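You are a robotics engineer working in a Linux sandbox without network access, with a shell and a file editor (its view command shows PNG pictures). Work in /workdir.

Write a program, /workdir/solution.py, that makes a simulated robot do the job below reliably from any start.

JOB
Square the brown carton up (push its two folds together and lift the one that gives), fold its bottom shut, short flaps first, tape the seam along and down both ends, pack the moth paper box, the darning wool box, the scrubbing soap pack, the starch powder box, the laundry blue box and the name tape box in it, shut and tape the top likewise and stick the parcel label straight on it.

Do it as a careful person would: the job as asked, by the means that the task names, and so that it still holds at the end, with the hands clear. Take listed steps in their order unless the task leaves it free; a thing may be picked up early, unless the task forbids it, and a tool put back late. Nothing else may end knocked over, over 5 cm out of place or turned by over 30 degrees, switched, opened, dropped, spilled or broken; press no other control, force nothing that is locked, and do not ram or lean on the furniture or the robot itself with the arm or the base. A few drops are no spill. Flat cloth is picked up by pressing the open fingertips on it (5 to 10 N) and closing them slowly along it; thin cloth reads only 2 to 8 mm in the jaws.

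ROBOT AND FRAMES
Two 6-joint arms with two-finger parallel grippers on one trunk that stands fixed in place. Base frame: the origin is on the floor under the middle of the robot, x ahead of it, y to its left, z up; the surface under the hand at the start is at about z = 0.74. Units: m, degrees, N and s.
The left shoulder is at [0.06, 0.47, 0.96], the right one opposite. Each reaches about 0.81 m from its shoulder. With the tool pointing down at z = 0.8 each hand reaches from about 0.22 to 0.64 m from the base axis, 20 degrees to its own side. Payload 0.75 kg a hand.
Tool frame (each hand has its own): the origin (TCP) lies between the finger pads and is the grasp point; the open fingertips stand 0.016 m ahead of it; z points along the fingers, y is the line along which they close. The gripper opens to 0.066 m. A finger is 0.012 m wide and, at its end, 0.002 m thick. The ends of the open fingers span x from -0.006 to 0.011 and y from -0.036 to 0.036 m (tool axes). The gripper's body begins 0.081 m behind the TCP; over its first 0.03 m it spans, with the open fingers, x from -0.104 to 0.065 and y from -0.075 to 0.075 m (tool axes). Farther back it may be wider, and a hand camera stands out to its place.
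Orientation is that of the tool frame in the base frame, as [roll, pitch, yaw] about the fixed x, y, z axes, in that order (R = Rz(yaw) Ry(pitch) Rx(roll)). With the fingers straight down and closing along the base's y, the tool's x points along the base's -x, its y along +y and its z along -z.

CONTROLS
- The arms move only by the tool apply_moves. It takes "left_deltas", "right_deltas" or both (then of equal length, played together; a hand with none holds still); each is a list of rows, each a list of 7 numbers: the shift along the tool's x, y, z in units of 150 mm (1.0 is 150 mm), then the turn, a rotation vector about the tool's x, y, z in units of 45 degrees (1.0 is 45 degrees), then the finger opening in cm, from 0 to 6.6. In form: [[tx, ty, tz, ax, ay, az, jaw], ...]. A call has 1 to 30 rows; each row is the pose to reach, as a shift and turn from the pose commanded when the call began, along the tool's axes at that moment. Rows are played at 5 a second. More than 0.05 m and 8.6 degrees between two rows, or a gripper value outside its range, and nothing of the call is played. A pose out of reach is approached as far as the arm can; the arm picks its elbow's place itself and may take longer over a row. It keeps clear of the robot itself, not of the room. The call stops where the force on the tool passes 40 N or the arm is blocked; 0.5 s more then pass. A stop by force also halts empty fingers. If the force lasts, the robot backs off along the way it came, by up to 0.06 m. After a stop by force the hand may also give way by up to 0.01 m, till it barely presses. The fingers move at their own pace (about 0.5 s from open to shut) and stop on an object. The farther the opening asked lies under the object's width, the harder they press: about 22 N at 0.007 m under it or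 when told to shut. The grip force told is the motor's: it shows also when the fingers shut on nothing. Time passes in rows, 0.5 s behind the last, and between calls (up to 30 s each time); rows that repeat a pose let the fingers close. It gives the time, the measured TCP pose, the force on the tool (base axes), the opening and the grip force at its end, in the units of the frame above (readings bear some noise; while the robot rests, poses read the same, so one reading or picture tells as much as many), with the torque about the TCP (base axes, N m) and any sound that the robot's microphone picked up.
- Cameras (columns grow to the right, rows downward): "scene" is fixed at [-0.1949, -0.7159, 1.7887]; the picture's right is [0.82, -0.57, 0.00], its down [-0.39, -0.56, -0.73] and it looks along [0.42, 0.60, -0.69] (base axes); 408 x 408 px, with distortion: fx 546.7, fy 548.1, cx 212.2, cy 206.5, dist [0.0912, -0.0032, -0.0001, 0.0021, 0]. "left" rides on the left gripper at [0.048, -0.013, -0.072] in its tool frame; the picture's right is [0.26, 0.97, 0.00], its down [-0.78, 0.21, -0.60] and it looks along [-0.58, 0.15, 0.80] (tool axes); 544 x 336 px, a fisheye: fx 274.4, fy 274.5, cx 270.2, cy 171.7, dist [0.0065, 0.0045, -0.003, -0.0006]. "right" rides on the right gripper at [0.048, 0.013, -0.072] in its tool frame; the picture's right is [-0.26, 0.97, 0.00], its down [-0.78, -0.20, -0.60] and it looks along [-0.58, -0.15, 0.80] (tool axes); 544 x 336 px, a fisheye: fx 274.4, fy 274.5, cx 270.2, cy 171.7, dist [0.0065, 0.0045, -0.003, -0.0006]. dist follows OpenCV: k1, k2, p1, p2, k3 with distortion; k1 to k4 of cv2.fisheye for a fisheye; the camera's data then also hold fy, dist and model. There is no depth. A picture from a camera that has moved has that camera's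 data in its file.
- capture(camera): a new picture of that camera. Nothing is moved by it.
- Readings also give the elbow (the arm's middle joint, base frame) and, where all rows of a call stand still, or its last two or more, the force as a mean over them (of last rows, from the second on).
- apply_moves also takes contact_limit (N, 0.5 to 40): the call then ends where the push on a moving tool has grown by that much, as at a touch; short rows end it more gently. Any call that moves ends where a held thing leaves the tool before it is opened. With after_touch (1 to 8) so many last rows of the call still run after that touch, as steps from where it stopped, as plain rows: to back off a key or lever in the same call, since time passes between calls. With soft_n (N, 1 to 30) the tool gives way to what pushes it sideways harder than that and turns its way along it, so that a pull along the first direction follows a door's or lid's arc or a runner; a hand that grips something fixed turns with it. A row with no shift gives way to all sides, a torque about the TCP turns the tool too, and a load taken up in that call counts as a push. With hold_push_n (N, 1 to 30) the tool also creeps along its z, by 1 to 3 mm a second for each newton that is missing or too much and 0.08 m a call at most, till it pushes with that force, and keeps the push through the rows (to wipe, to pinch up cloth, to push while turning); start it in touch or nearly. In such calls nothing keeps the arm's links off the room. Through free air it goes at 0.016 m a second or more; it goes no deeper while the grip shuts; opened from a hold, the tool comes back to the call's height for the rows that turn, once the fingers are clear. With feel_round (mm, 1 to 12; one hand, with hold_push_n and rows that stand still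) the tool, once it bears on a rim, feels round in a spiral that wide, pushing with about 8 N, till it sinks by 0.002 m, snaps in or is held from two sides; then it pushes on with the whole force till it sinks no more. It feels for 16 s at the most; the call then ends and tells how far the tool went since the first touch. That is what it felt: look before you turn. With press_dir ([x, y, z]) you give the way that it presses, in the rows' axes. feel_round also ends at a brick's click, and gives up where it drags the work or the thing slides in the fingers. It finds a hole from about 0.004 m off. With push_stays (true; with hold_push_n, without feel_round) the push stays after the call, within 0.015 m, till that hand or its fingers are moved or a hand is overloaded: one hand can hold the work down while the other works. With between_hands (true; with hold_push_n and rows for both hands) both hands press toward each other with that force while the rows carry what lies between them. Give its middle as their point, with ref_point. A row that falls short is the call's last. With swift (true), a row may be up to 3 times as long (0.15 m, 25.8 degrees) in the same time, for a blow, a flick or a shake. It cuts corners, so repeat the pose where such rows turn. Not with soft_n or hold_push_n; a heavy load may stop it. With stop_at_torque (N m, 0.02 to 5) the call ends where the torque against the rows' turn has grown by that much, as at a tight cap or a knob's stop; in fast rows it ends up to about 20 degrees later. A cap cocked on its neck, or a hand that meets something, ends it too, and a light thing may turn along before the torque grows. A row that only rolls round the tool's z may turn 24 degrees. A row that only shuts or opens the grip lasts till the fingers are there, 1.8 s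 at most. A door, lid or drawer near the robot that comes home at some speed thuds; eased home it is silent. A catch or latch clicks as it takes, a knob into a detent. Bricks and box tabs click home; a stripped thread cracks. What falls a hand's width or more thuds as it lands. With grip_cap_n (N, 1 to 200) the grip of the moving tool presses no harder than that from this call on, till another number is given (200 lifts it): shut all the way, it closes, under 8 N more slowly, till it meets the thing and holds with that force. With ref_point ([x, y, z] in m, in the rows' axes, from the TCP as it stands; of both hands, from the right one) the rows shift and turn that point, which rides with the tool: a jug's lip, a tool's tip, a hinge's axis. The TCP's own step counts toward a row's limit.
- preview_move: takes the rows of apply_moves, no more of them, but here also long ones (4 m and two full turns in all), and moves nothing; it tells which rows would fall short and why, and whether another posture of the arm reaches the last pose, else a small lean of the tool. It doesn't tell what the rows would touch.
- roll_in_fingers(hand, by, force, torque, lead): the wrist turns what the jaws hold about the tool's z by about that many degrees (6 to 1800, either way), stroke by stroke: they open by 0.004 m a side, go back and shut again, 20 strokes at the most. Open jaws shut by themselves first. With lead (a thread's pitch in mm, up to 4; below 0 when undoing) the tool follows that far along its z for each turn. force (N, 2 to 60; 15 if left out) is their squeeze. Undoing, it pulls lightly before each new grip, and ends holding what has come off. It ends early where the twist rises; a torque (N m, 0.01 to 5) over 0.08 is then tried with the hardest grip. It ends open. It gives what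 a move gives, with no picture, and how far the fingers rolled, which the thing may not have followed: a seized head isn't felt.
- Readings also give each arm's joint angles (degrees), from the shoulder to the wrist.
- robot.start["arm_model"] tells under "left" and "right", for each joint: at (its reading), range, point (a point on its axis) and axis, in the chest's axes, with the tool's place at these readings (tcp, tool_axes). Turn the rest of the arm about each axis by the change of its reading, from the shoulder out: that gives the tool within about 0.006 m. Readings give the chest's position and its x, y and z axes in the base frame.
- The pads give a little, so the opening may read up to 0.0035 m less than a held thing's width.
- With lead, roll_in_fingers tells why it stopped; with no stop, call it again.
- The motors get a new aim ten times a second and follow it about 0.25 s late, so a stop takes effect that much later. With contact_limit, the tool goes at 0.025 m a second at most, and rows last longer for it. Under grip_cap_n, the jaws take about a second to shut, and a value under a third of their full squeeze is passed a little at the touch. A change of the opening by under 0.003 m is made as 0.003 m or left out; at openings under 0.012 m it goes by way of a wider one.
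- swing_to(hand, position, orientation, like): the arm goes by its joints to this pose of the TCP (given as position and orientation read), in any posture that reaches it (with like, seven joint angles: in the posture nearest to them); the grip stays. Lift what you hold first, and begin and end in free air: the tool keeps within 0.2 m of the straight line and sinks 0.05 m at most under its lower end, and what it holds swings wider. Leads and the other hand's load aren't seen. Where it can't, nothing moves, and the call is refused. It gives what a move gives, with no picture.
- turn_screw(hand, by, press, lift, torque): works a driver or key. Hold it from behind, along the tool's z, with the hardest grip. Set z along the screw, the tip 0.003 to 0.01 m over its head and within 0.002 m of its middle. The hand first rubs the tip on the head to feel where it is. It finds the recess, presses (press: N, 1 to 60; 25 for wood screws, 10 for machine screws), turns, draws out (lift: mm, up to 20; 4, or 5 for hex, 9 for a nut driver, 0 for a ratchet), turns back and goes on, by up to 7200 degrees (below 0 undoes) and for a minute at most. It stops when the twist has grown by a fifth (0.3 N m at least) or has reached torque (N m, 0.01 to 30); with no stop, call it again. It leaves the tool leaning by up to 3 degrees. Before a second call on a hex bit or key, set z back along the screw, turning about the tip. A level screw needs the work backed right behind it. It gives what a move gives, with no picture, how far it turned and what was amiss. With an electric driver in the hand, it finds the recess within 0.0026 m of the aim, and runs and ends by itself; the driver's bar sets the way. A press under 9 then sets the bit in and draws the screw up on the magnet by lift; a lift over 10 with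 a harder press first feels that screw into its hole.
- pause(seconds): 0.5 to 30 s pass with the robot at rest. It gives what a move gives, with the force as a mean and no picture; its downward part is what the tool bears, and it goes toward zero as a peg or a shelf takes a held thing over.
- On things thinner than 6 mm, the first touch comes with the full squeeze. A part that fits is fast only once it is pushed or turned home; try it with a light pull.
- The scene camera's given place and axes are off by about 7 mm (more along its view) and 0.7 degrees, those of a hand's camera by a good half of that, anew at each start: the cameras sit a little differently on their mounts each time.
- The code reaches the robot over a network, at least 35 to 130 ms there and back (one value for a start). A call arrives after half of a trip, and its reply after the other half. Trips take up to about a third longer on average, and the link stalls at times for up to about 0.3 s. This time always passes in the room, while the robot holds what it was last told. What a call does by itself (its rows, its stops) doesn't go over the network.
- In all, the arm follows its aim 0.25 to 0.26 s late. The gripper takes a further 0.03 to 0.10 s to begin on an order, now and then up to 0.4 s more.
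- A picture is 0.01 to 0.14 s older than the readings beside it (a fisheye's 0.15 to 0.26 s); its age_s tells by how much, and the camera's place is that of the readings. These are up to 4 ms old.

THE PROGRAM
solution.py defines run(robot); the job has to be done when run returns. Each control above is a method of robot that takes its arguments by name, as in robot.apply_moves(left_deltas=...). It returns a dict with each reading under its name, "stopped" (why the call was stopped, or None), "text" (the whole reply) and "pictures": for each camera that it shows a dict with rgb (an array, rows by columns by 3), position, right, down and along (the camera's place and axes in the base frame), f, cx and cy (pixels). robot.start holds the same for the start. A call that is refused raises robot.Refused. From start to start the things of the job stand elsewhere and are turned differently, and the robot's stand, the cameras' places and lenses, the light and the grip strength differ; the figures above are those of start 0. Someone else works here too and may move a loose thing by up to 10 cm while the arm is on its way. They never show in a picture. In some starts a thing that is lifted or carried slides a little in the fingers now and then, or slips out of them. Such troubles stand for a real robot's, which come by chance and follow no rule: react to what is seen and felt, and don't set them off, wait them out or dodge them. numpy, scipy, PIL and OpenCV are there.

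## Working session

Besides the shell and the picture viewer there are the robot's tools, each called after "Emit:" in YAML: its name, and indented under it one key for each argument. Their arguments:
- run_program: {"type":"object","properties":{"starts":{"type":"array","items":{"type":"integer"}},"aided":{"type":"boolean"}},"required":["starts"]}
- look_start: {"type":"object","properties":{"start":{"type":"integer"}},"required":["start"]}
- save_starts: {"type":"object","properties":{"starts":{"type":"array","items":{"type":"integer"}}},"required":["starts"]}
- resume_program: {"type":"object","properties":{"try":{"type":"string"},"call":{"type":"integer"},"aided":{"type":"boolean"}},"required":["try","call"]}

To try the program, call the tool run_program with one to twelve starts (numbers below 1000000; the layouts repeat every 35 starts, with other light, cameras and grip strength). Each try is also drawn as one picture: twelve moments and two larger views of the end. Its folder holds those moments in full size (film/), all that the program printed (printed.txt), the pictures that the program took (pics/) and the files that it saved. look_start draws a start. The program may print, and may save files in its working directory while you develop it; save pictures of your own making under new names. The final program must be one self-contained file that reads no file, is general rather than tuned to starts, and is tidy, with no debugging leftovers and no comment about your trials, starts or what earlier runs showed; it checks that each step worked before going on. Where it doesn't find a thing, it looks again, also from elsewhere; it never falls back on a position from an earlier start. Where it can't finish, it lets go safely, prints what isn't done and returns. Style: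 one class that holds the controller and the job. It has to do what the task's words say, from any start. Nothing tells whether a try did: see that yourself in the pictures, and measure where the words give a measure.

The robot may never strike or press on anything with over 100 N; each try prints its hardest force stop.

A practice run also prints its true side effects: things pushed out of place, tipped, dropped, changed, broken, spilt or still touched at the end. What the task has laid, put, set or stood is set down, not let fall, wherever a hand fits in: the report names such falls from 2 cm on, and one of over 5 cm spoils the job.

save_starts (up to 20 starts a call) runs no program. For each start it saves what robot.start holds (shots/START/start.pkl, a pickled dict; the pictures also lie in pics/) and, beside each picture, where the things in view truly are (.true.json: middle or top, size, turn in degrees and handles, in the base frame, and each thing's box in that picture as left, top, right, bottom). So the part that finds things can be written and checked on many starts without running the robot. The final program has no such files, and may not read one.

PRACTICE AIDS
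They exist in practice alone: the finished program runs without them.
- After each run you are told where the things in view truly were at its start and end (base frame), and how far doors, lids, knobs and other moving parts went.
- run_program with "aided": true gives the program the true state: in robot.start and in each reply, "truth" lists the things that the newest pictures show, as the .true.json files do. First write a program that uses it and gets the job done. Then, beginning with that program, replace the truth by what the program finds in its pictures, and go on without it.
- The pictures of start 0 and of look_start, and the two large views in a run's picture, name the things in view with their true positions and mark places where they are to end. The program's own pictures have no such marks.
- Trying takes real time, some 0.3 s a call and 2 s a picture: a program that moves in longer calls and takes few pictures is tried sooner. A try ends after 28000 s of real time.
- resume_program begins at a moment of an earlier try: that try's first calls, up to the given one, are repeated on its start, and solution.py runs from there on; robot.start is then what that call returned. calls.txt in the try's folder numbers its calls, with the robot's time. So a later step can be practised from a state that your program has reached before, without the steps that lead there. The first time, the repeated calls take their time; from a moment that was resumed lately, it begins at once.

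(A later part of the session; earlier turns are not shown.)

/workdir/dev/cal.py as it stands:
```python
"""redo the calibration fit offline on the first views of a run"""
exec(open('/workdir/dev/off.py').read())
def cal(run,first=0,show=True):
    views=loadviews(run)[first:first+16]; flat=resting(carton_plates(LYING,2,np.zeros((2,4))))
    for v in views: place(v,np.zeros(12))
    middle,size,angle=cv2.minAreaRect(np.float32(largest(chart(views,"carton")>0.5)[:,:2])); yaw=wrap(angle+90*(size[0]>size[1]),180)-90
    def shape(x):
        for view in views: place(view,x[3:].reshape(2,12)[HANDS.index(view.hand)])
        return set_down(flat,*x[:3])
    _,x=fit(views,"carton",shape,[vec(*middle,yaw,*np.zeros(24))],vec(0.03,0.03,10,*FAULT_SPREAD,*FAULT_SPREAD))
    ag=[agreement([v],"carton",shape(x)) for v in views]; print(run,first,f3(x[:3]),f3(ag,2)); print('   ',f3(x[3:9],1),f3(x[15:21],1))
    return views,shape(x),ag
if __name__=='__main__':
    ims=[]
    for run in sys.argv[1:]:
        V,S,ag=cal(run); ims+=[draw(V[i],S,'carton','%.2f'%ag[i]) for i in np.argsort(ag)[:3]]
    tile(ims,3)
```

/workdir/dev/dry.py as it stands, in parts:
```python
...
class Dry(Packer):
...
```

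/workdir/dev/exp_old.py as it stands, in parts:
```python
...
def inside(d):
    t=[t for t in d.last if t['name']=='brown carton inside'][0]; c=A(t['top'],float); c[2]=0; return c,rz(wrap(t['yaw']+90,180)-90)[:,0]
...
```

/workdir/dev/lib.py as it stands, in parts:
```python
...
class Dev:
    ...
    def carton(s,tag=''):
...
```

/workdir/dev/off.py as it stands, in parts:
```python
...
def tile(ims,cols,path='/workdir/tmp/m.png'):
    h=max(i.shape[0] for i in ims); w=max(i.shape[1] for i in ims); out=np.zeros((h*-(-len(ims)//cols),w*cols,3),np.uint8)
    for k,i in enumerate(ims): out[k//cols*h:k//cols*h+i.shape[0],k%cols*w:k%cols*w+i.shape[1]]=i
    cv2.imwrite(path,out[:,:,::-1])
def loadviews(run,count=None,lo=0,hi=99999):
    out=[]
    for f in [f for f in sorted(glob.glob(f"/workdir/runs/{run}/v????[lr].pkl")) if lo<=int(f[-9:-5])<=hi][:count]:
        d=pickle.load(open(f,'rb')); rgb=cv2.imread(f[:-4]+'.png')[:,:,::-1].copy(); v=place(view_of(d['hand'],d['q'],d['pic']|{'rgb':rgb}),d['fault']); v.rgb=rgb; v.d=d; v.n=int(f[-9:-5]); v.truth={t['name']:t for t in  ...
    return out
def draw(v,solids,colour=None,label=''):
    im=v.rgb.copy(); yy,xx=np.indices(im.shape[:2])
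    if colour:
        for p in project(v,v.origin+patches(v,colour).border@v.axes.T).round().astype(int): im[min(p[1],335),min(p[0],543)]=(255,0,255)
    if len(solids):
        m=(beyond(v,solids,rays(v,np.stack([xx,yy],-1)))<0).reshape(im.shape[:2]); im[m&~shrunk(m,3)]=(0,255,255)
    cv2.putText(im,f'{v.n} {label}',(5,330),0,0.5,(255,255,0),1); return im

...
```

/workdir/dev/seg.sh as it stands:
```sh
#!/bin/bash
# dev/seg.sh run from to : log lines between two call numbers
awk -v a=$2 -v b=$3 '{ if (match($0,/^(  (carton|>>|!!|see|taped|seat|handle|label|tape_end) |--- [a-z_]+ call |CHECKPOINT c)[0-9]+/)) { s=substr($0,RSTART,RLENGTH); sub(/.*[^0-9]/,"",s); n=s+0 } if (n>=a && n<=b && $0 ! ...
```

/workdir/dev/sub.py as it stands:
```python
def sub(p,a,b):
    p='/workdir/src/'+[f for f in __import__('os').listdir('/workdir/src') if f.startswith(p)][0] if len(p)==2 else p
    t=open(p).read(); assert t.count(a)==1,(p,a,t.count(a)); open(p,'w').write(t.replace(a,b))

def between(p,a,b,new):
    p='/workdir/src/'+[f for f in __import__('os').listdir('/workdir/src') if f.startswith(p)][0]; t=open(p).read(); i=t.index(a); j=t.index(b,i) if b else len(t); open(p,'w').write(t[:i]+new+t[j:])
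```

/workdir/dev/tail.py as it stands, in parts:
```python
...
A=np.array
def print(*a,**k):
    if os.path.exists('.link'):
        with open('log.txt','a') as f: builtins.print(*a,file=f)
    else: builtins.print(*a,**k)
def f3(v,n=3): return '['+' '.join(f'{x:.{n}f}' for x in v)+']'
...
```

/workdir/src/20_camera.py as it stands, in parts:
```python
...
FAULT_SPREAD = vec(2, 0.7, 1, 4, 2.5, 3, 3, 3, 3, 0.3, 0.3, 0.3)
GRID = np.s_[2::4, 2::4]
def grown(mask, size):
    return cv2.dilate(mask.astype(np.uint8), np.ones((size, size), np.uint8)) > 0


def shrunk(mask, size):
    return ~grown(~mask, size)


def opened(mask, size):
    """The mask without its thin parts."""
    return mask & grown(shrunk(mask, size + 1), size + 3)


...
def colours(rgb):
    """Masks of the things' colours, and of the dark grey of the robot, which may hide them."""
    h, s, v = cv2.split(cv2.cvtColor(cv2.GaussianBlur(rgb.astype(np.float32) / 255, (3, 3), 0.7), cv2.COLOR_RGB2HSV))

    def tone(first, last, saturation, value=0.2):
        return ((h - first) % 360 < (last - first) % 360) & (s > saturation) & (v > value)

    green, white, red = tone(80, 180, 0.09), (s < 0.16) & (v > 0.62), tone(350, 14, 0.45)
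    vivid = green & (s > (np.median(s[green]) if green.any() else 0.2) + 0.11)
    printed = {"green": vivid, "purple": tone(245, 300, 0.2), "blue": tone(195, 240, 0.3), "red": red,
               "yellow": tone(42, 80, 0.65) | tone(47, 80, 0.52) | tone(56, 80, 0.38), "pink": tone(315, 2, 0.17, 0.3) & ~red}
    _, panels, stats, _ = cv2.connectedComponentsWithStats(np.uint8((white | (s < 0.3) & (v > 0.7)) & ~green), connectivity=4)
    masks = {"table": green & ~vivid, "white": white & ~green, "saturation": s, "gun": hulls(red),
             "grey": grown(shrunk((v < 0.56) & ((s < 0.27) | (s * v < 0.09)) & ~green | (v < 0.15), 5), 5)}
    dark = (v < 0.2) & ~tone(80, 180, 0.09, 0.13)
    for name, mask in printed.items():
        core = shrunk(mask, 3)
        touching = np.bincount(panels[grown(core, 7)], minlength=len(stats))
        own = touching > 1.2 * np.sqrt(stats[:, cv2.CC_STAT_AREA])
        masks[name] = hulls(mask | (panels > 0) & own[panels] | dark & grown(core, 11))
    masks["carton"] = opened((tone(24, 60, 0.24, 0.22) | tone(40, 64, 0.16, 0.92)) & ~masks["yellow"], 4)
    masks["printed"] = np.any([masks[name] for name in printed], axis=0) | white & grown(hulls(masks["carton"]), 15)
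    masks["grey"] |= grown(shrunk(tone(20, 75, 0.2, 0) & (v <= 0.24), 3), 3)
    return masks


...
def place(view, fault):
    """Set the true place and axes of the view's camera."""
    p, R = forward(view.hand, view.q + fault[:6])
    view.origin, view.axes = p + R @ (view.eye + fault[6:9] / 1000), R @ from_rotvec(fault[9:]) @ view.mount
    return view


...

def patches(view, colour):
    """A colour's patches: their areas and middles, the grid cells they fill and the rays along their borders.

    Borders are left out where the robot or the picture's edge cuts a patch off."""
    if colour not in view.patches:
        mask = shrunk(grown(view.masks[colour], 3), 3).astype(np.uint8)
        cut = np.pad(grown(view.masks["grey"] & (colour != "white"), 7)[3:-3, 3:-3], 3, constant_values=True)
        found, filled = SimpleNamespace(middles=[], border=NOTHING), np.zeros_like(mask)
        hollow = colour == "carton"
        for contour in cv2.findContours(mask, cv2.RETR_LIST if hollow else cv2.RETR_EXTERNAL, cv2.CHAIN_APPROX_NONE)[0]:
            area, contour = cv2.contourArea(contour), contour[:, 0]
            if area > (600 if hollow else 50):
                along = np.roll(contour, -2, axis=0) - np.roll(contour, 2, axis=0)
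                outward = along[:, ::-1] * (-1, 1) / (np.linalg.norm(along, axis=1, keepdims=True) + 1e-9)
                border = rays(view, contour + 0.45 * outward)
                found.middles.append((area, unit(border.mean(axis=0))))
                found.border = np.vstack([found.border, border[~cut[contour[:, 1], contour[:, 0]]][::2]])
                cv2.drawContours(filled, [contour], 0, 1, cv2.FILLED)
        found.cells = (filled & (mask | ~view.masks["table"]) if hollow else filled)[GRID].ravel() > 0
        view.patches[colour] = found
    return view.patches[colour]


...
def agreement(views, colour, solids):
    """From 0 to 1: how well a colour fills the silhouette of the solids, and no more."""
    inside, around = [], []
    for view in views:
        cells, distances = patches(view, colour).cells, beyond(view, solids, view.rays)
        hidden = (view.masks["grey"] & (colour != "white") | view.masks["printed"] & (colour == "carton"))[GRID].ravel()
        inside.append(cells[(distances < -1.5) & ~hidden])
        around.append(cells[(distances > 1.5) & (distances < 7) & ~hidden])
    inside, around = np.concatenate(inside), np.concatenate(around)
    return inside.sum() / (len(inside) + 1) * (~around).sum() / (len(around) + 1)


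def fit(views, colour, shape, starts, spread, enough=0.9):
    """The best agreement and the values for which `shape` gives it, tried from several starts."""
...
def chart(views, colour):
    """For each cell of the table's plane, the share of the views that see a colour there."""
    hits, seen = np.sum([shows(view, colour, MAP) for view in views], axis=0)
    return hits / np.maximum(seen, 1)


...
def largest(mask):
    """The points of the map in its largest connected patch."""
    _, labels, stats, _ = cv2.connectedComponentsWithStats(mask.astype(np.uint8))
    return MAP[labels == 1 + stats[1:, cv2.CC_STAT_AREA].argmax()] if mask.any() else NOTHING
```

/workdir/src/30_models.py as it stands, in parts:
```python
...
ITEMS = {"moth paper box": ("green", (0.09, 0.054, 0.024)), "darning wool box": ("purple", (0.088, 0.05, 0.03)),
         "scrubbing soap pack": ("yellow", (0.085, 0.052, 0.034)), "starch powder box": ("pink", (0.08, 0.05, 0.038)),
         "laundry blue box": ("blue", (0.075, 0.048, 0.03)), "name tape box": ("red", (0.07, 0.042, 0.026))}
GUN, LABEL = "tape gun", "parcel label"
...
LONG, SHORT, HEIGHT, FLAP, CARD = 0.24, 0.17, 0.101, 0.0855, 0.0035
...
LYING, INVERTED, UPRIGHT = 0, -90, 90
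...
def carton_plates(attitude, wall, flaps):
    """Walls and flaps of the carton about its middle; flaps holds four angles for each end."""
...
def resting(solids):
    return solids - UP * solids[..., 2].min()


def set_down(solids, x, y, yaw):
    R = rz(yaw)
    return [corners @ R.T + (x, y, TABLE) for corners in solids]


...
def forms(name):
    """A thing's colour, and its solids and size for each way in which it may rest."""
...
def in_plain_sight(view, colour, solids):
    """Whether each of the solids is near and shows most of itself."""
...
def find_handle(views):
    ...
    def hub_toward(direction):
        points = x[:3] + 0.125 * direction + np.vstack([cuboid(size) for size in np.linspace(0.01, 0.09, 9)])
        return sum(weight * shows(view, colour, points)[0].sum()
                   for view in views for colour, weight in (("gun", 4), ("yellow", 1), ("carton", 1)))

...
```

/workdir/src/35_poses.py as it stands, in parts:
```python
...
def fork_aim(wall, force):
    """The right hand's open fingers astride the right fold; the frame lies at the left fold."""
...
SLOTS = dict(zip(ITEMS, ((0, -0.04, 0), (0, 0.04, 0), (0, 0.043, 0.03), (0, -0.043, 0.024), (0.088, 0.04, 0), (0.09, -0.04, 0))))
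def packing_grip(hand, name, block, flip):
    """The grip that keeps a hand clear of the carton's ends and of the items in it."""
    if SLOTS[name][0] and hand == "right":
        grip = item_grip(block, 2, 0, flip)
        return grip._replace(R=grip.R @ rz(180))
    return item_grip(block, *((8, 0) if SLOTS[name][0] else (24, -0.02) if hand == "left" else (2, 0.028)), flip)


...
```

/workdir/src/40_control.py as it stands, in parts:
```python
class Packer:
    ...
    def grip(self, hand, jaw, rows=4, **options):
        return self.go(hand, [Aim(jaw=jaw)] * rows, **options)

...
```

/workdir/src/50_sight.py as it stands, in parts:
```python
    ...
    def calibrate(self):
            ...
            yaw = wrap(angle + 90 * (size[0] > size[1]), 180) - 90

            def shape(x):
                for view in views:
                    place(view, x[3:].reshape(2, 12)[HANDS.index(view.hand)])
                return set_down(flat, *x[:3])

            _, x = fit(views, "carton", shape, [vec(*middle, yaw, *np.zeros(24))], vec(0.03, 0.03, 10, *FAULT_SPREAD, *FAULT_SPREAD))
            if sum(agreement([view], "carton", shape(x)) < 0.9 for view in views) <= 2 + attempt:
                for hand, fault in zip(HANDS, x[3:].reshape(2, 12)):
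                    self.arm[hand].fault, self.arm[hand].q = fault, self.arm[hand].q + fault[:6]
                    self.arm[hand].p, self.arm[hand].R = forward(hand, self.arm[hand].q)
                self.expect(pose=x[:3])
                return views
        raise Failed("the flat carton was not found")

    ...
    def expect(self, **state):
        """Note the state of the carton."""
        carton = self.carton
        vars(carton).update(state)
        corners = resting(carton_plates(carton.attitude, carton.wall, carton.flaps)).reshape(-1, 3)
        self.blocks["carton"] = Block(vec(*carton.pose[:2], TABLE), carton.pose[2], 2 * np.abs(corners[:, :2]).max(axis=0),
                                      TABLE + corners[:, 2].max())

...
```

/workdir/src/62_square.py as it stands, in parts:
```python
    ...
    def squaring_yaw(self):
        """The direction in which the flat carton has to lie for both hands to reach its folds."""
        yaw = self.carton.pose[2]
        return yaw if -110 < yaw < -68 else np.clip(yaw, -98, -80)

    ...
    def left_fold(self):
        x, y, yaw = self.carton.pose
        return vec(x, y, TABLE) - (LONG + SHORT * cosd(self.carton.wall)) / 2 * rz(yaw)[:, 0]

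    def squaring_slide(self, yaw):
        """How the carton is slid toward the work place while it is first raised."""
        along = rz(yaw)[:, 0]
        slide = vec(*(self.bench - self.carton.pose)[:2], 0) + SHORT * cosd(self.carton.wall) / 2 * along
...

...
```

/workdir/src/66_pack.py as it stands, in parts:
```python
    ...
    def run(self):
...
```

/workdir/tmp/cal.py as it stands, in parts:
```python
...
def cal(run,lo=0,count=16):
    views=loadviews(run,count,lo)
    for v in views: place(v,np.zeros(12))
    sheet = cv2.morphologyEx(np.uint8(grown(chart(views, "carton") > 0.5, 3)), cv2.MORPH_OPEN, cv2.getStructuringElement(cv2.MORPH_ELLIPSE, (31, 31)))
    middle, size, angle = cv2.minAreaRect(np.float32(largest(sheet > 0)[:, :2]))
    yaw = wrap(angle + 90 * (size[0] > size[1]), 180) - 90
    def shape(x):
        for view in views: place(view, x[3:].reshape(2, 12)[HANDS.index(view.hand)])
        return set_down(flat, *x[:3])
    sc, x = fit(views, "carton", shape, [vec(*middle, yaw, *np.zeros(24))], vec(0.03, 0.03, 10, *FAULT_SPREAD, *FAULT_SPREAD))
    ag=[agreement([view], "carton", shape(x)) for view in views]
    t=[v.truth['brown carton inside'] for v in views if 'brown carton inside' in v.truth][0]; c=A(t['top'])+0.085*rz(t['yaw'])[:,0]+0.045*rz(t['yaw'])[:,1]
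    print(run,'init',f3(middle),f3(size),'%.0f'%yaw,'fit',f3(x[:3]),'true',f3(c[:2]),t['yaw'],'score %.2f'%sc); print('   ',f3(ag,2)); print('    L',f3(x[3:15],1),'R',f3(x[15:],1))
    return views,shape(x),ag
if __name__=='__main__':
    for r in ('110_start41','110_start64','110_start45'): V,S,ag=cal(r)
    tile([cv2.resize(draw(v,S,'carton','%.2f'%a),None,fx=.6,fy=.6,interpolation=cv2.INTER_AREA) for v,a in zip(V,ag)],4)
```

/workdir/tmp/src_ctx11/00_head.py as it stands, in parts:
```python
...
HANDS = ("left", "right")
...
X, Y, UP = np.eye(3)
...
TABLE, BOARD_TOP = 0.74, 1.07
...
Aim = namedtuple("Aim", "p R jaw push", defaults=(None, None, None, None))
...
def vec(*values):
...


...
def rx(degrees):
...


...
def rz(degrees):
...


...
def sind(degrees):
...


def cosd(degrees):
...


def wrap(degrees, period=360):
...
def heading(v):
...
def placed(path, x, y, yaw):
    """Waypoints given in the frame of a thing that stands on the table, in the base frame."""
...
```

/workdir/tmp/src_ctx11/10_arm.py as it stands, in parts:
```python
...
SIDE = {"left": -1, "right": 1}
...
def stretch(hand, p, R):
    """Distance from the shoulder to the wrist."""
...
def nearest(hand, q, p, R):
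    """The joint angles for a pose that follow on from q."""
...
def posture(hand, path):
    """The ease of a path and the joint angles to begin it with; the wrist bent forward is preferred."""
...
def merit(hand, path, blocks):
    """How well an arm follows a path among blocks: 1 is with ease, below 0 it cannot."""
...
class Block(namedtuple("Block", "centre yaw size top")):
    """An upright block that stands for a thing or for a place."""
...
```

View /workdir/tmp/m.png

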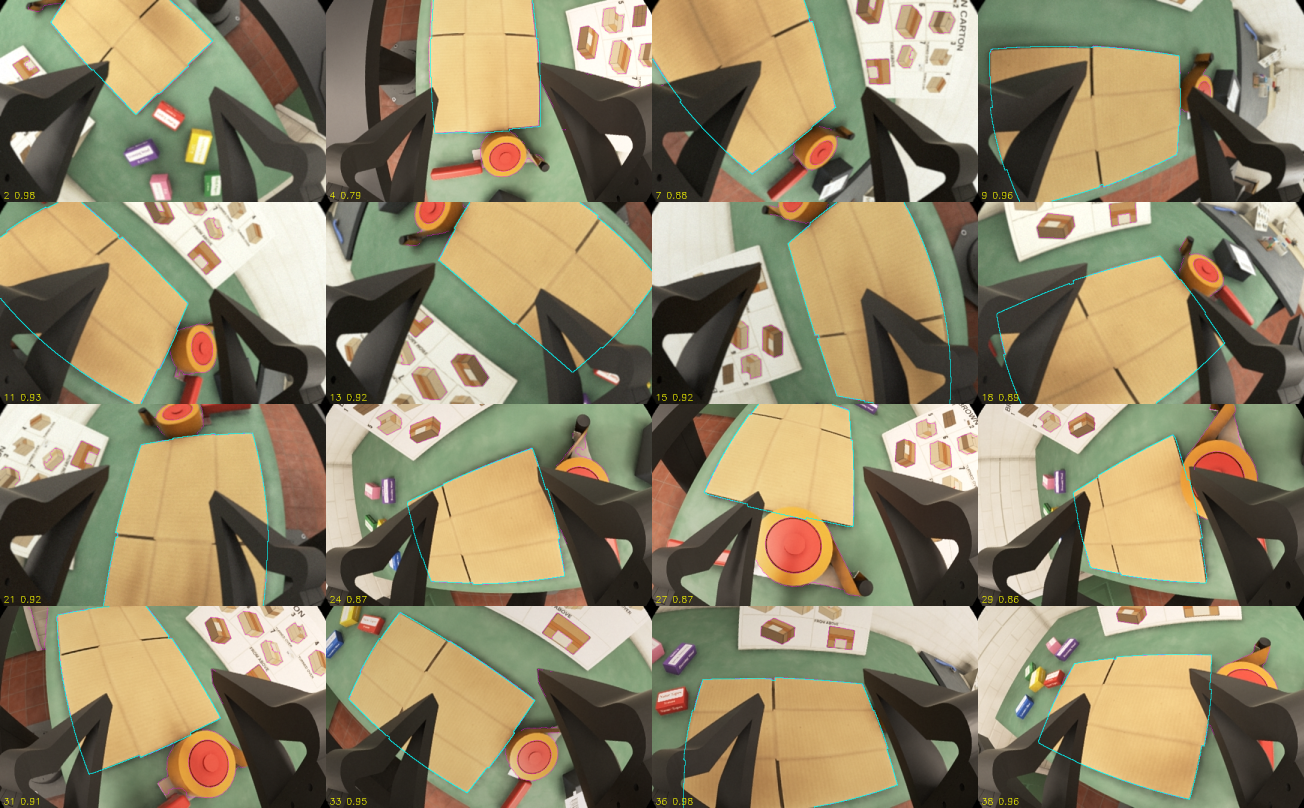

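```bash
cd /workdir; cat > tmp/cal2.py <<'E'
exec(open('/workdir/tmp/cal.py').read().split("if __name__")[0])
V,S,ag=cal('110_start41',41); V,S,ag=cal('110_start41')
tile([cv2.resize(draw(v,S,'carton','%.2f'%a),None,fx=.6,fy=.6,interpolation=cv2.INTER_AREA) for v,a in zip(V[:12],ag)],4)
runs=sorted({f.split('/')[2] for f in glob.glob('runs/*/v0004r.pkl')+glob.glob('./runs/*/v0004r.pkl') if f.startswith('./')})
print(len(runs),' '.join(r.replace('_start',':') for r in runs))
E
python3 tmp/cal2.py
```

```text
110_start41 init [0.405 0.034] [0.299 0.495] -86 fit [0.402 0.060 -86.299] true [0.402 0.052] -87.0 score 0.96
    [0.97 0.99 0.97 0.99 0.98 0.97 0.91 0.92 1.00 0.98 0.94 1.00 0.99 0.93 0.95 0.43]
    L [-0.1 0.6 -0.2 -3.3 2.3 1.3 -0.2 1.6 -1.0 -0.3 -0.8 -0.0] R [-0.7 -0.6 0.5 4.7 -1.8 -2.6 -5.3 -2.2 12.2 0.2 -0.2 -0.0]
110_start41 init [0.405 0.011] [0.305 0.453] -89 fit [0.387 0.037 -86.096] true [0.402 0.052] -87.0 score 0.83
    [0.93 0.72 0.99 0.81 0.94 0.89 0.91 0.99 0.85 0.74 0.76 0.71 0.81 0.72 0.71 0.80]
    L [2.1 0.1 0.1 -2.9 1.9 3.6 0.8 -2.2 3.8 0.7 -1.1 0.0] R [1.6 0.5 -0.9 4.2 -1.7 -0.4 -3.5 -3.2 13.8 -0.3 -0.8 0.0]
30 062:5 063:5 067:22 067:5 082:16 082:2 082:22 082:5 099:0 099:1 099:13 099:16 099:22 099:28 099:3 099:5 103:35 103:36 103:40 103:44 103:48 103:57 110:41 110:44 110:45 110:54 110:59 110:64 110:66 110:69
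```

View /workdir/tmp/m.png

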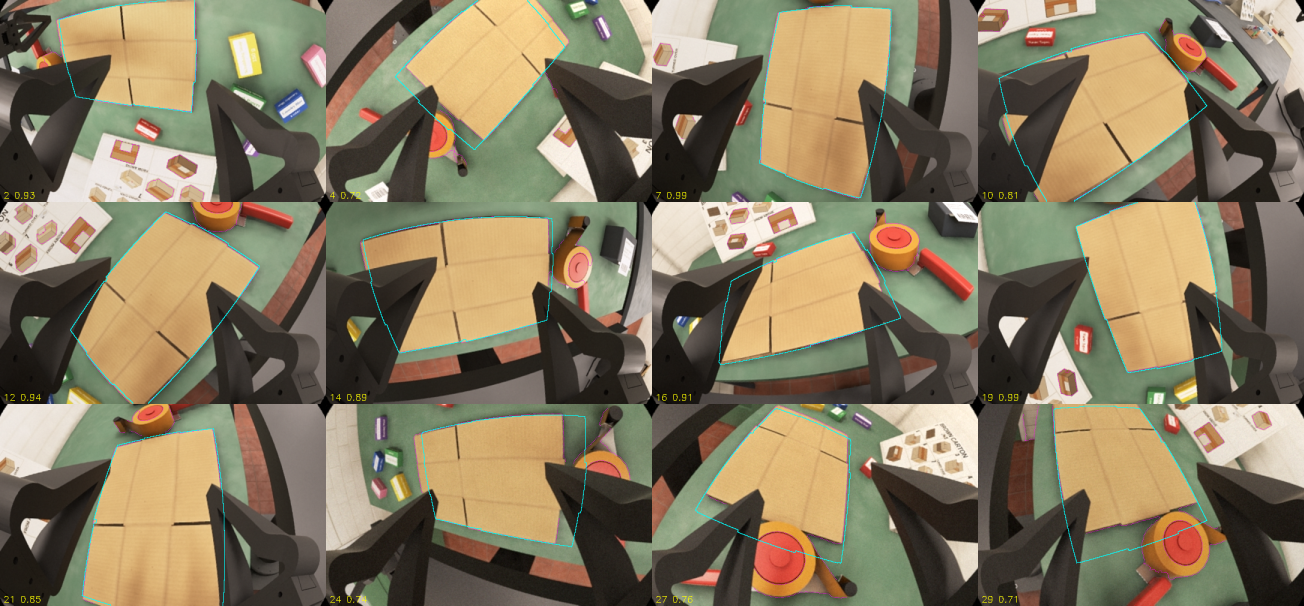

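```bash
cd /workdir; cat > tmp/cal3.py <<'E'
exec(open('/workdir/dev/off.py').read())
RUNS='099_start0 099_start1 082_start2 099_start3 099_start5 099_start13 099_start16 099_start22 099_start28 103_start35 103_start36 103_start40 103_start44 103_start48 103_start57 110_start41 110_start45 110_start54 110_start59 110_start64 110_start66 110_start69'.split()
if __name__=='__main__':
  for r in RUNS:
    V=loadviews(r,16); o={'l':[],'r':[]}
    for v in V:
        h,s,val=cv2.split(cv2.cvtColor(cv2.GaussianBlur(v.rgb.astype(np.float32)/255,(3,3),.7),cv2.COLOR_RGB2HSV)); c=v.masks['carton']; med=np.median(s[c]); mh=np.median(h[c])
        n,lab,st,cen=cv2.connectedComponentsWithStats(np.uint8(v.masks['gun']))
        for i in range(1,n):
            m=lab==i; ring=grown(m,11)&~grown(m,5)
            if st[i,4]>400 and c[ring].mean()>.6:
                k=ring&c; o[v.hand[0]].append((med,*np.percentile(s[shrunk(c,5)&~grown(m,81)],(97,))-med,*np.percentile(s[k],(10,50))-med,np.median(h[k])-mh))
    print(r[9:],*[k+f3(np.median(x,0),2) for k,x in o.items() if x])
E
python3 tmp/cal3.py
```

```text
0 l[0.37 0.06 0.20 0.25 -2.22] r[0.36 0.05 0.20 0.23 1.43]
1 l[0.44 0.07 0.24 0.26 0.76] r[0.47 0.05 0.10 0.16 5.06]
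2 l[0.31 0.06 0.28 0.30 2.70] r[0.28 0.11 0.34 0.36 -8.60]
3 l[0.48 0.06 0.22 0.24 0.49] r[0.43 0.10 0.28 0.29 1.39]
5 l[0.38 0.03 0.18 0.22 -3.02] r[0.37 0.07 0.27 0.29 -0.99]
13 r[0.39 0.04 0.24 0.27 2.49]
16 l[0.29 0.08 0.28 0.32 -3.16] r[0.35 0.05 0.30 0.33 -3.26]
22 l[0.34 0.06 0.23 0.28 -1.47] r[0.39 0.06 0.25 0.27 1.97]
28 l[0.45 0.03 0.15 0.22 2.29] r[0.38 0.07 0.25 0.27 -0.33]
35 l[0.44 0.07 0.18 0.23 0.29] r[0.39 0.08 0.24 0.27 0.45]
36 l[0.42 0.07 0.15 0.20 -0.29] r[0.42 0.07 0.21 0.25 1.13]
40 l[0.35 0.04 0.23 0.26 -3.83] r[0.36 0.06 0.27 0.29 -1.96]
44 l[0.42 0.03 0.23 0.25 -1.90] r[0.35 0.05 0.23 0.29 -3.32]
48 l[0.41 0.08 0.19 0.25 -2.98] r[0.42 0.06 0.25 0.29 0.36]
57 l[0.44 0.05 0.17 0.23 0.59] r[0.43 0.08 0.23 0.25 2.29]
41 l[0.45 0.06 0.15 0.23 0.46] r[0.47 0.04 0.20 0.25 -1.30]
45 l[0.46 0.06 0.18 0.24 -2.24] r[0.44 0.09 0.19 0.28 -0.67]
54 l[0.39 0.06 0.22 0.26 0.50] r[0.41 0.07 0.21 0.25 -0.33]
59 r[0.45 0.07 0.24 0.28 -1.79]
64 l[0.47 0.07 0.20 0.24 1.61] r[0.39 0.09 0.29 0.32 -2.60]
66 l[0.43 0.07 0.19 0.23 0.38] r[0.42 0.08 0.10 0.22 -2.11]
69 l[0.43 0.08 0.17 0.23 -3.43] r[0.44 0.09 -0.04 0.24 0.91]
```

```bash
cd /workdir; cp -r src tmp/src_110; cat > tmp/cal4.py <<'E'
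exec(open('/workdir/tmp/cal3.py').read().split("if __name__")[0])
import sys
flat=resting(carton_plates(LYING,2.0,np.zeros((2,4))))
def cal(run,lo=0):
    views=loadviews(run,16,lo)
    for v in views: place(v,np.zeros(12))
    sheet = cv2.morphologyEx(np.uint8(grown(chart(views, "carton") > 0.5, 3)), cv2.MORPH_OPEN, cv2.getStructuringElement(cv2.MORPH_ELLIPSE, (31, 31)))
    middle, size, angle = cv2.minAreaRect(np.float32(largest(sheet > 0)[:, :2]))
    yaw = wrap(angle + 90 * (size[0] > size[1]), 180) - 90
    def shape(x):
        for view in views: place(view, x[3:].reshape(2, 12)[HANDS.index(view.hand)])
        return set_down(flat, *x[:3])
    sc, x = fit(views, "carton", shape, [vec(*middle, yaw, *np.zeros(24))], vec(0.03, 0.03, 10, *FAULT_SPREAD, *FAULT_SPREAD))
    ag=A([agreement([view], "carton", shape(x)) for view in views])
    t=[v.truth['brown carton inside'] for v in views if 'brown carton inside' in v.truth][0]; c=A(t['top'])+0.085*rz(t['yaw'])[:,0]+0.045*rz(t['yaw'])[:,1]
    # item errors from later close views
    E={'left':[],'right':[]}
    for v in loadviews(run,60,views[-1].n+1):
        place(v,x[3:].reshape(2,12)[HANDS.index(v.hand)])
        for name in (*ITEMS,GUN):
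            t2=v.truth.get('red '+name if name==GUN else name)
            if t2 and t2['centre'][2]<.771 and t2.get('tilt',0)<3 and len(E[v.hand])<10 and np.linalg.norm(A(t2['centre'])-v.origin)<.42:
                col,opt=forms(name); so=opt[0][0]
                sc2,y=fit([v],col,lambda y:set_down(so,*y),[vec(*t2['centre'][:2],t2['yaw'])],vec(.03,.03,30))
                if sc2>.8 and in_plain_sight(v,col,set_down(so,*y)): E[v.hand].append(np.linalg.norm(y[:2]-t2['centre'][:2])*1e3)
        if all(len(e)>=10 for e in E.values()): break
    e=[np.median(E[h]) if E[h] else np.nan for h in HANDS]
    print(run[9:].ljust(3),'init',f3((A(middle)-c[:2])*1e3,0),'fit',f3((x[:2]-c[:2])*1e3,0),'%.1f'%(x[2]-t['yaw']),'sc %.2f low'%sc,f3(np.sort(ag)[:4],2),'items',f3(e,1),'camz',f3(x[[11,23]],0),flush=True)
    return np.linalg.norm(x[:2]-c[:2])*1e3,*e
if __name__=='__main__':
    k=int(sys.argv[1]); R=[cal(r) for r in RUNS[k::2]]+([cal('110_start41',41)] if k else [])
    print('mean',np.nanmean(R,0).round(2))
E
export OMP_NUM_THREADS=1; time (python3 tmp/cal4.py 0 > tmp/c0.txt & python3 tmp/cal4.py 1 > tmp/c1.txt; wait); cat tmp/c0.txt tmp/c1.txt
```

```text
0   init [1 14] fit [8 0] -0.0 sc 1.00 low [0.96 0.97 0.99 0.99] items [8.9 8.4] camz [3 -4]
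2   init [1 5] fit [1 0] 0.2 sc 0.98 low [0.90 0.92 0.93 0.95] items [3.0 4.9] camz [5 -3]
5   init [4 9] fit [2 -4] -0.5 sc 1.00 low [0.98 0.99 0.99 0.99] items [6.0 5.3] camz [-1 1]
16  init [5 -9] fit [-8 3] 1.5 sc 0.99 low [0.94 0.98 0.99 0.99] items [12.3 7.5] camz [2 -3]
28  init [3 8] fit [4 -5] -0.1 sc 0.99 low [0.95 0.96 0.97 0.97] items [7.6 6.2] camz [3 -1]
36  init [8 -13] fit [0 -1] 0.1 sc 0.98 low [0.88 0.92 0.94 0.96] items [3.1 4.2] camz [-2 -2]
44  init [10 8] fit [1 -4] -0.8 sc 0.99 low [0.96 0.96 0.97 0.98] items [8.9 6.5] camz [3 2]
57  init [-1 -16] fit [-3 -0] -0.1 sc 0.98 low [0.90 0.93 0.95 0.99] items [2.8 2.7] camz [5 1]
45  init [-0 -30] fit [-2 2] 0.7 sc 0.92 low [0.79 0.86 0.87 0.87] items [4.7 6.6] camz [4 5]
59  init [3 -12] fit [-2 1] -0.2 sc 0.98 low [0.92 0.93 0.93 0.95] items [1.6 4.2] camz [4 9]
66  init [5 -5] fit [2 4] 0.4 sc 0.99 low [0.94 0.95 0.96 0.96] items [5.3 11.7] camz [3 2]
mean [4.29 5.82 6.21]
1   init [12 -15] fit [3 3] 0.6 sc 0.98 low [0.95 0.96 0.96 0.96] items [2.3 7.4] camz [-4 5]
3   init [0 5] fit [0 -3] -0.2 sc 0.97 low [0.82 0.87 0.92 0.92] items [5.0 1.8] camz [3 0]
13  init [10 -28] fit [-4 3] 0.4 sc 0.98 low [0.94 0.94 0.95 0.96] items [7.2 3.9] camz [10 4]
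22  init [-1 -8] fit [-4 -2] -0.3 sc 1.00 low [0.98 0.98 0.98 0.98] items [2.8 4.1] camz [3 2]
35  init [-2 4] fit [5 -4] -0.3 sc 1.00 low [0.96 0.98 0.99 0.99] items [10.9 5.8] camz [-2 5]
40  init [4 8] fit [2 -5] -0.7 sc 1.00 low [0.98 0.99 0.99 0.99] items [7.8 6.5] camz [-7 -8]
48  init [-4 -30] fit [-4 2] 0.5 sc 0.99 low [0.91 0.95 0.97 0.97] items [8.3 4.1] camz [2 5]
41  init [3 -42] fit [-15 -15] 0.9 sc 0.83 low [0.71 0.71 0.72 0.72] items [17.0 23.6] camz [4 14]
54  init [-1 -2] fit [-9 -1] 0.5 sc 0.98 low [0.90 0.92 0.95 0.96] items [7.6 6.3] camz [2 5]
64  init [6 -0] fit [1 -3] -0.7 sc 0.94 low [0.86 0.88 0.88 0.91] items [6.3 2.8] camz [6 0]
69  init [-3 -18] fit [-1 -4] -1.0 sc 0.97 low [0.89 0.90 0.94 0.97] items [9.0 7.4] camz [6 -2]
41  init [3 -19] fit [-1 8] 0.7 sc 0.96 low [0.43 0.91 0.92 0.93] items [12.4 6.6] camz [-1 12]
mean [6.41 8.06 6.7 ]
real	1m34.248s
user	2m53.678s
sys	0m1.822s
```

```bash
cd /workdir; cat > tmp/e1.py <<'E'
exec(open('/workdir/dev/sub.py').read())
sub('20','''    masks["carton"] = opened((tone(24, 60, 0.24, 0.22) | tone(40, 64, 0.16, 0.92)) & ~masks["yellow"], 4)
''','''    brown = (tone(24, 60, 0.24, 0.22) | tone(40, 64, 0.16, 0.92)) & ~masks["yellow"]
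    masks["roll"] = opened((brown | masks["yellow"]) & vivid(brown, 0.13) & grown(red, 121), 3)
    masks["carton"] = opened(brown & ~masks["roll"], 4)
''')
sub('20','''    green, white, red = tone(80, 180, 0.09), (s < 0.16) & (v > 0.62), tone(350, 14, 0.45)
    vivid = green & (s > (np.median(s[green]) if green.any() else 0.2) + 0.11)
    printed = {"green": vivid,''','''    def vivid(usual, excess):
        return s > (np.median(s[usual]) if usual.any() else 0.2) + excess

    green, white, red = tone(80, 180, 0.09), (s < 0.16) & (v > 0.62), tone(350, 14, 0.45)
    printed = {"green": green & vivid(green, 0.11),''')
sub('20','"table": green & ~vivid,','"table": green & ~printed["green"],')
sub('20','''def patches(view, colour):''','''def hidden(view, colour):
    """Where the robot, or the tape roll that looks much like it, may hide a colour."""
    return view.masks["grey"] & (colour != "white") | view.masks["roll"] & (colour == "carton")


def patches(view, colour):''')
sub('20','grown(view.masks["grey"] & (colour != "white"), 7)','grown(hidden(view, colour), 7)')
sub('20','''        hidden = (view.masks["grey"] & (colour != "white") | view.masks["printed"] & (colour == "carton"))[GRID].ravel()
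        inside.append(cells[(distances < -1.5) & ~hidden])
        around.append(cells[(distances > 1.5) & (distances < 7) & ~hidden])''','''        seen = ~(hidden(view, colour) | view.masks["printed"] & (colour == "carton"))[GRID].ravel()
        inside.append(cells[(distances < -1.5) & seen])
        around.append(cells[(distances > 1.5) & (distances < 7) & seen])''')
sub('30','(("gun", 4), ("yellow", 1), ("carton", 1))','(("gun", 4), ("roll", 1), ("carton", 1))')
E
python3 tmp/e1.py; export OMP_NUM_THREADS=1; time (python3 tmp/cal4.py 0 > tmp/c0.txt & python3 tmp/cal4.py 1 > tmp/c1.txt; wait); cat tmp/c0.txt tmp/c1.txt
```

```text
0   init [1 14] fit [8 0] -0.0 sc 1.00 low [0.96 0.97 0.99 0.99] items [8.9 8.4] camz [3 -4]
2   init [1 5] fit [1 0] 0.2 sc 0.98 low [0.90 0.92 0.93 0.95] items [3.0 4.9] camz [5 -3]
5   init [4 9] fit [2 -4] -0.5 sc 1.00 low [0.98 0.99 0.99 0.99] items [6.0 5.4] camz [-1 1]
16  init [5 -9] fit [-8 3] 1.5 sc 0.99 low [0.94 0.98 0.99 0.99] items [12.2 7.5] camz [2 -3]
28  init [3 8] fit [4 -5] -0.1 sc 0.99 low [0.95 0.96 0.97 0.97] items [7.6 6.2] camz [3 -1]
36  init [8 -7] fit [0 -1] 0.1 sc 0.99 low [0.88 0.94 0.99 0.99] items [3.1 4.1] camz [-2 -2]
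44  init [10 8] fit [1 -4] -0.8 sc 1.00 low [0.96 0.98 0.99 0.99] items [8.8 6.5] camz [3 2]
57  init [-1 -16] fit [-2 -0] -0.1 sc 0.98 low [0.90 0.93 0.95 0.99] items [2.8 2.7] camz [5 1]
45  init [-1 -9] fit [-2 2] 0.6 sc 0.98 low [0.87 0.88 0.96 0.96] items [4.4 6.5] camz [4 5]
59  init [3 -10] fit [-2 1] -0.2 sc 0.98 low [0.92 0.93 0.93 0.95] items [1.6 4.2] camz [4 9]
66  init [5 -3] fit [2 4] 0.4 sc 0.99 low [0.94 0.95 0.96 0.97] items [5.1 11.7] camz [3 2]
mean [4.31 5.78 6.2 ]
1   init [12 -13] fit [3 3] 0.6 sc 0.99 low [0.95 0.96 0.96 0.98] items [2.4 7.3] camz [-4 5]
3   init [0 5] fit [0 -3] -0.2 sc 0.97 low [0.82 0.87 0.92 0.92] items [5.0 1.8] camz [3 0]
13  init [8 -21] fit [-4 3] 0.4 sc 0.99 low [0.95 0.98 0.99 0.99] items [7.0 3.7] camz [10 4]
22  init [-1 -8] fit [-4 -2] -0.3 sc 1.00 low [0.98 0.98 0.98 0.98] items [2.8 4.1] camz [3 2]
35  init [-2 4] fit [5 -4] -0.3 sc 1.00 low [0.96 0.98 0.99 0.99] items [10.9 5.8] camz [-2 5]
40  init [4 8] fit [2 -5] -0.7 sc 1.00 low [0.98 0.99 0.99 0.99] items [7.8 6.7] camz [-6 -8]
48  init [-7 -16] fit [-4 2] 0.5 sc 1.00 low [0.98 0.98 0.98 0.99] items [8.2 4.0] camz [2 5]
41  init [3 -22] fit [-2 8] 0.9 sc 0.99 low [0.96 0.97 0.99 0.99] items [12.9 7.6] camz [-1 11]
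54  init [-1 -2] fit [-9 -1] 0.5 sc 0.99 low [0.95 0.98 0.98 0.98] items [7.6 6.4] camz [2 5]
64  init [4 6] fit [1 -3] -0.8 sc 0.97 low [0.91 0.92 0.94 0.94] items [6.3 2.9] camz [6 0]
69  init [-8 -6] fit [-1 -4] -1.0 sc 0.98 low [0.89 0.90 0.94 0.98] items [9.2 7.6] camz [6 -2]
41  init [2 -0] fit [-1 8] 0.7 sc 0.99 low [0.57 0.96 0.97 0.98] items [12.5 6.7] camz [-1 12]
mean [5.4  7.73 5.38]
real	1m37.987s
user	3m5.038s
sys	0m0.959s
```

```bash
cd /workdir; sed -i 's/shape(x)) < 0.9 for view in views) <= 2 + attempt:/shape(x)) < 0.88 for view in views) <= 2 + 2 * attempt:/' src/50_sight.py; W=170 dev/seg.sh 110_start69 40 90 | head -24; echo ...;  W=170 dev/seg.sh 110_start69 395 445 | head -20; echo ...; W=170 dev/seg.sh 110_start69 605 680 | head -30; cat > tmp/rp.py <<'E'
exec(open('/workdir/dev/off.py').read())
def path_in(name,hand,grip,block,pose):
    (behind, across, below), side = SLOTS[name], -SIDE[hand]
    height, flip = block.top - TABLE, rz(heading(grip.R[:, 2]))
    along, across = side * (LONG / 2 - behind - block.size[0] / 2), side * across
    def at(x, share, z, tilt):
        turned = rx(np.copysign(tilt, across)) @ flip
        return placed(Aim(vec(x, share * across, z) + turned @ (grip.p - UP * height / 2), turned @ grip.R), pose[0],pose[1],pose[2]+180*HANDS.index(hand))
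    z, entry = 2 * CARD + below + block.size[1] / 2 * sind(20) + height / 2 * cosd(20), along - 0.022 * side
    return [at(0.4 * entry - 0.07, 0, 0.24, 0), at(0.4 * entry - 0.02, 0.25, 0.225, 5), at(0.6 * entry, 0.6, 0.16, 15), at(entry, 1, z + 0.04 + 0.03 * (not below), 20), at(entry, 1, z + 0.012, 20)]
for hand in HANDS:
  for name,(c,size) in ITEMS.items():
    b=Block(vec(.4,.4,TABLE),0,size[:2],TABLE+size[2]); o=[]
    for pose in ((.38,.015,-86),(.391,.003,-90),(.405,.03,-80),(.405,.03,-93),(.36,0,-93)):
        g=packing_grip(hand,name,b,0); P=path_in(name,hand,g,b,pose); e,q=posture(hand,P); Q=[q]
        for p in P: Q.append(nearest(hand,Q[-1],p.p,p.R))
        o.append('%.1f(%.3f q6 %.0f..%.0f)'%(e,max(stretch(hand,p.p,p.R) for p in P),A(Q)[:,5].min(),A(Q)[:,5].max()))
    print(hand[0],name[:5],*o)
E
python3 tmp/rp.py
```

```text
  see 46 tape gun ok [0.469 -0.397] 5 err [-5 -0] 1 
  see 46 parcel l ok [0.499 -0.557] -1 err [-11 -2] -1 
  see 46 moth pap ok [0.606 0.277] 3 err [6 -6] -1 
  see 46 darning  ok [0.462 0.273] -66 err [7 -4] -0 
  see 46 scrubbin ok [0.378 0.385] 83 err [10 -2] -2 
  see 46 starch p ok [0.615 0.375] 75 err [7 -8] -1 
  see 46 laundry  ok [0.336 0.279] 53 err [6 -2] -1 
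  see 46 name tap ok [0.635 -0.075] -51 err [-3 -8] -1 
--- make_room call 46 t=109
  see 48 tape gun ok [0.468 -0.401] 3 err [-6 -4] -1 
  see 51 tape gun ok [0.469 -0.402] 3 err [-5 -5] -1 
  see 68 tape gun ok [0.542 -0.691] 0 err [-7 -4] -1 
  see 71 laundry  ok [0.337 0.280] 53 err [7 -1] -1 
--- square call 86 t=215
  carton 90 [0.448 -0.103] -91 wall 2 [0 0 0 0]
   T  bawa=178 in[0.405 -0.015 0.828] y-90 lewa=2 riwa=2
...
  carton 397 [0.375 0.019] -85 wall 89 [90 88 90 88]
   T  in[0.376 0.019 0.921] y96 lebo=94 lewa=89
  taped 399 right True
  taped 401 left True
--- make_room call 401 t=970
  see 405 name tap ok [0.635 -0.073] -51 err [-3 -6] -1 
  see 415 name tap ok [0.556 -0.139] -51 err [-3 -5] -1 
  see 418 name tap ok [0.556 -0.138] -51 err [-3 -4] -1 
  see 428 name tap ok [0.504 -0.177] -57 err [-3 -4] -2 
  see 430 name tap ok [0.504 -0.177] -57 err [-3 -4] -2 
--- turn_to call 445 t=1044
...
  carton 616 [0.390 0.002] -91 wall 88 [-26 2 -44 1]
   T  bato=-24 frto=-45 in[0.391 0.003 0.748] y90 lewa=89
  contains laundry  True ('[0.434 0.013 0.761]', -87.0, 3)
  put_in name tape box 616
  see 619 name tap ok [0.359 -0.569] -78 err [-8 -2] -1 
Mishap: the right hand does not reach.
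--- let_go call 626 t=1470
  carton 638 [0.390 0.002] -91 wall 88 [-24 3 -45 1]
   T  bato=-24 frto=-45 in[0.391 0.003 0.748] y90 lewa=89
  contains name tap True ('[0.369 -0.569 0.753]', 102.0, 0)
  see 640 name tap ok [0.361 -0.572] -78 err [-8 -3] 0 
  put_in name tape box 640
  see 643 name tap ok [0.359 -0.570] -77 err [-10 -1] 1 
Mishap: the right hand does not reach.
--- let_go call 648 t=1514
  carton 660 [0.390 0.002] -91 wall 88 [-24 3 -45 1]
   T  bato=-24 frto=-45 in[0.391 0.003 0.748] y90 lewa=89
  contains name tap True ('[0.367 -0.570 0.753]', 102.0, 0)
  see 662 name tap ok [0.358 -0.573] -78 err [-9 -3] 0 
  put_in name tape box 662
  see 665 name tap ok [0.358 -0.571] -79 err [-9 -1] -1 
Mishap: the right hand does not reach.
--- let_go call 672 t=1559
l moth  1.0(0.531 q6 -51..-43) 1.0(0.551 q6 -52..-47) 1.0(0.531 q6 -49..-40) 1.0(0.543 q6 -60..-53) 1.0(0.536 q6 -55..-48)
l darni 1.0(0.506 q6 -48..-30) 1.0(0.525 q6 -52..-40) 1.0(0.506 q6 -44..-24) 1.0(0.519 q6 -60..-50) 1.0(0.512 q6 -53..-40)
l scrub 1.0(0.508 q6 -48..-32) 1.0(0.527 q6 -52..-40) 1.0(0.508 q6 -44..-26) 1.0(0.521 q6 -60..-50) 1.0(0.513 q6 -53..-40)
l starc 1.0(0.534 q6 -48..-43) 1.0(0.553 q6 -52..-46) 1.0(0.534 q6 -45..-39) 1.0(0.545 q6 -59..-53) 1.0(0.539 q6 -53..-48)
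l laund 1.0(0.546 q6 -39..-19) 1.0(0.563 q6 -43..-27) 1.0(0.547 q6 -35..-16) 1.0(0.553 q6 -50..-34) 1.0(0.549 q6 -44..-26)
l name  1.0(0.555 q6 -45..-35) 1.0(0.575 q6 -47..-39) 1.0(0.556 q6 -42..-32) 1.0(0.567 q6 -53..-46) 1.0(0.561 q6 -48..-40)
r moth  -0.6(0.612 q6 -44..-38) -0.4(0.608 q6 -42..-35) -2.1(0.640 q6 -49..-45) -1.8(0.635 q6 -36..-32) 0.6(0.588 q6 -39..-30)
r darni -0.1(0.601 q6 -42..-27) 0.1(0.597 q6 -39..-24) -1.4(0.626 q6 -49..-38) -1.3(0.625 q6 -35..-23) 1.0(0.579 q6 -33..-16)
r scrub -0.1(0.602 q6 -42..-29) 0.1(0.598 q6 -39..-26) -1.4(0.627 q6 -49..-39) -1.3(0.626 q6 -35..-25) 1.0(0.579 q6 -33..-18)
r starc -0.6(0.611 q6 -44..-38) -0.4(0.607 q6 -42..-35) -2.0(0.638 q6 -49..-45) -1.7(0.634 q6 -35..-32) 0.6(0.587 q6 -39..-31)
r laund -0.3(0.604 q6 139..152) -0.1(0.601 q6 141..155) -1.5(0.630 q6 131..142) -1.5(0.629 q6 145..155) 0.8(0.582 q6 147..162)
r name  -1.3(0.626 q6 139..143) -1.1(0.622 q6 141..146) -2.7(0.653 q6 131..137) -2.5(0.650 q6 145..149) -0.1(0.601 q6 147..151)
```

```bash
cd /workdir; grep -nE "^  (carton|put_in)" runs/110_start69/log.txt | awk -F'[][]' '/put_in/{print $0} /carton/{print $1,$4}' | sed -n '/put_in moth/,/put_in name/p' | cut -d: -f2- | tr '\n' ';' | cut -c1-900; echo; cat > tmp/fk.py <<'E'
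exec(open('/workdir/dev/dry.py').read().split("if __name__")[0])
for n in range(35):
    d=Dry(n); yaw=d.squaring_yaw(); along,far,_=rz(yaw).T; d.carton.pose[2]=yaw; sl=d.squaring_slide(yaw)
    d.expect(pose=d.carton.pose+(*(sl-.0*along)[:2],0),wall=13); o=[]
    for aside,flip in ((0,0),(.015,0),(.03,0),(0,180),(.03,180)):
        fold=d.left_fold()-aside*far+.012*X
        P=placed([fork_aim(a,0) for a in (13,13,30,60,93,137)],*fold[:2],yaw); P[0]=P[0]._replace(p=P[0].p+.045*along+.003*UP)
        P=[p._replace(R=p.R@rz(flip)) for p in P]
        o.append('%.1f/%.1f'%(merit('right',P,[d.blocks['feeder'],d.blocks[LABEL]]),posture('right',P)[0]))
    if o[0][:3]!='1.0' or n==0: print(n,'yaw %.0f'%yaw,f3(d.blocks['feeder'].centre[:2]),*o)
E
python3 tmp/fk.py
```

```text
  put_in moth paper box 503;  carton 526  -24 -2 -45 1;  put_in darning wool box 526;  carton 548  -24 1 -46 1;  put_in scrubbing soap pack 548;  carton 570  -24 3 -45 1;  put_in starch powder box 570;  carton 593  -23 3 -46 2;  put_in laundry blue box 593;  carton 616  -26 2 -44 1;  put_in name tape box 616;

0 yaw -80 [0.366 -0.358] -0.1/1.0 -1.5/1.0 -2.4/1.0 -0.7/1.0 -2.2/1.0
5 yaw -79 [0.470 -0.491] 0.3/1.0 -0.4/1.0 -0.1/1.0 -0.4/1.0 0.2/1.0
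6 yaw -87 [0.500 -0.448] -0.8/1.0 -1.3/1.0 0.5/1.0 -1.3/1.0 1.0/1.0
8 yaw -87 [0.443 -0.446] -1.6/1.0 -1.6/1.0 -1.6/1.0 -1.6/1.0 -1.6/1.0
9 yaw -90 [0.486 -0.505] -0.2/1.0 0.1/1.0 0.6/1.0 0.1/1.0 1.0/1.0
10 yaw -88 [0.490 -0.470] -1.6/1.0 -0.4/1.0 1.0/1.0 -0.4/1.0 1.0/1.0
14 yaw -83 [0.465 -0.532] -1.3/1.0 -1.6/1.0 -1.6/1.0 -1.6/1.0 -1.3/1.0
19 yaw -80 [0.395 -0.430] -0.0/1.0 -1.6/1.0 -1.6/1.0 -1.6/1.0 -1.6/1.0
20 yaw -90 [0.358 -0.502] -1.6/1.0 -1.6/1.0 -1.6/1.0 -1.6/1.0 -1.6/1.0
21 yaw -94 [0.405 -0.505] 0.0/1.0 -0.1/1.0 -0.2/1.0 -0.1/1.0 0.3/1.0
22 yaw -84 [0.527 -0.456] -0.5/1.0 1.0/1.0 1.0/1.0 1.0/1.0 1.0/1.0
23 yaw -92 [0.499 -0.454] 0.3/1.0 1.0/1.0 1.0/1.0 1.0/1.0 1.0/1.0
24 yaw -90 [0.486 -0.355] -2.0/1.0 -1.3/1.0 0.6/1.0 -2.0/1.0 1.0/1.0
31 yaw -90 [0.486 -0.355] -2.0/1.0 -1.3/1.0 0.6/1.0 -2.0/1.0 1.0/1.0
32 yaw -72 [0.490 -0.369] -2.0/1.0 -2.2/1.0 -2.6/1.0 -2.0/1.0 -2.5/1.0
```

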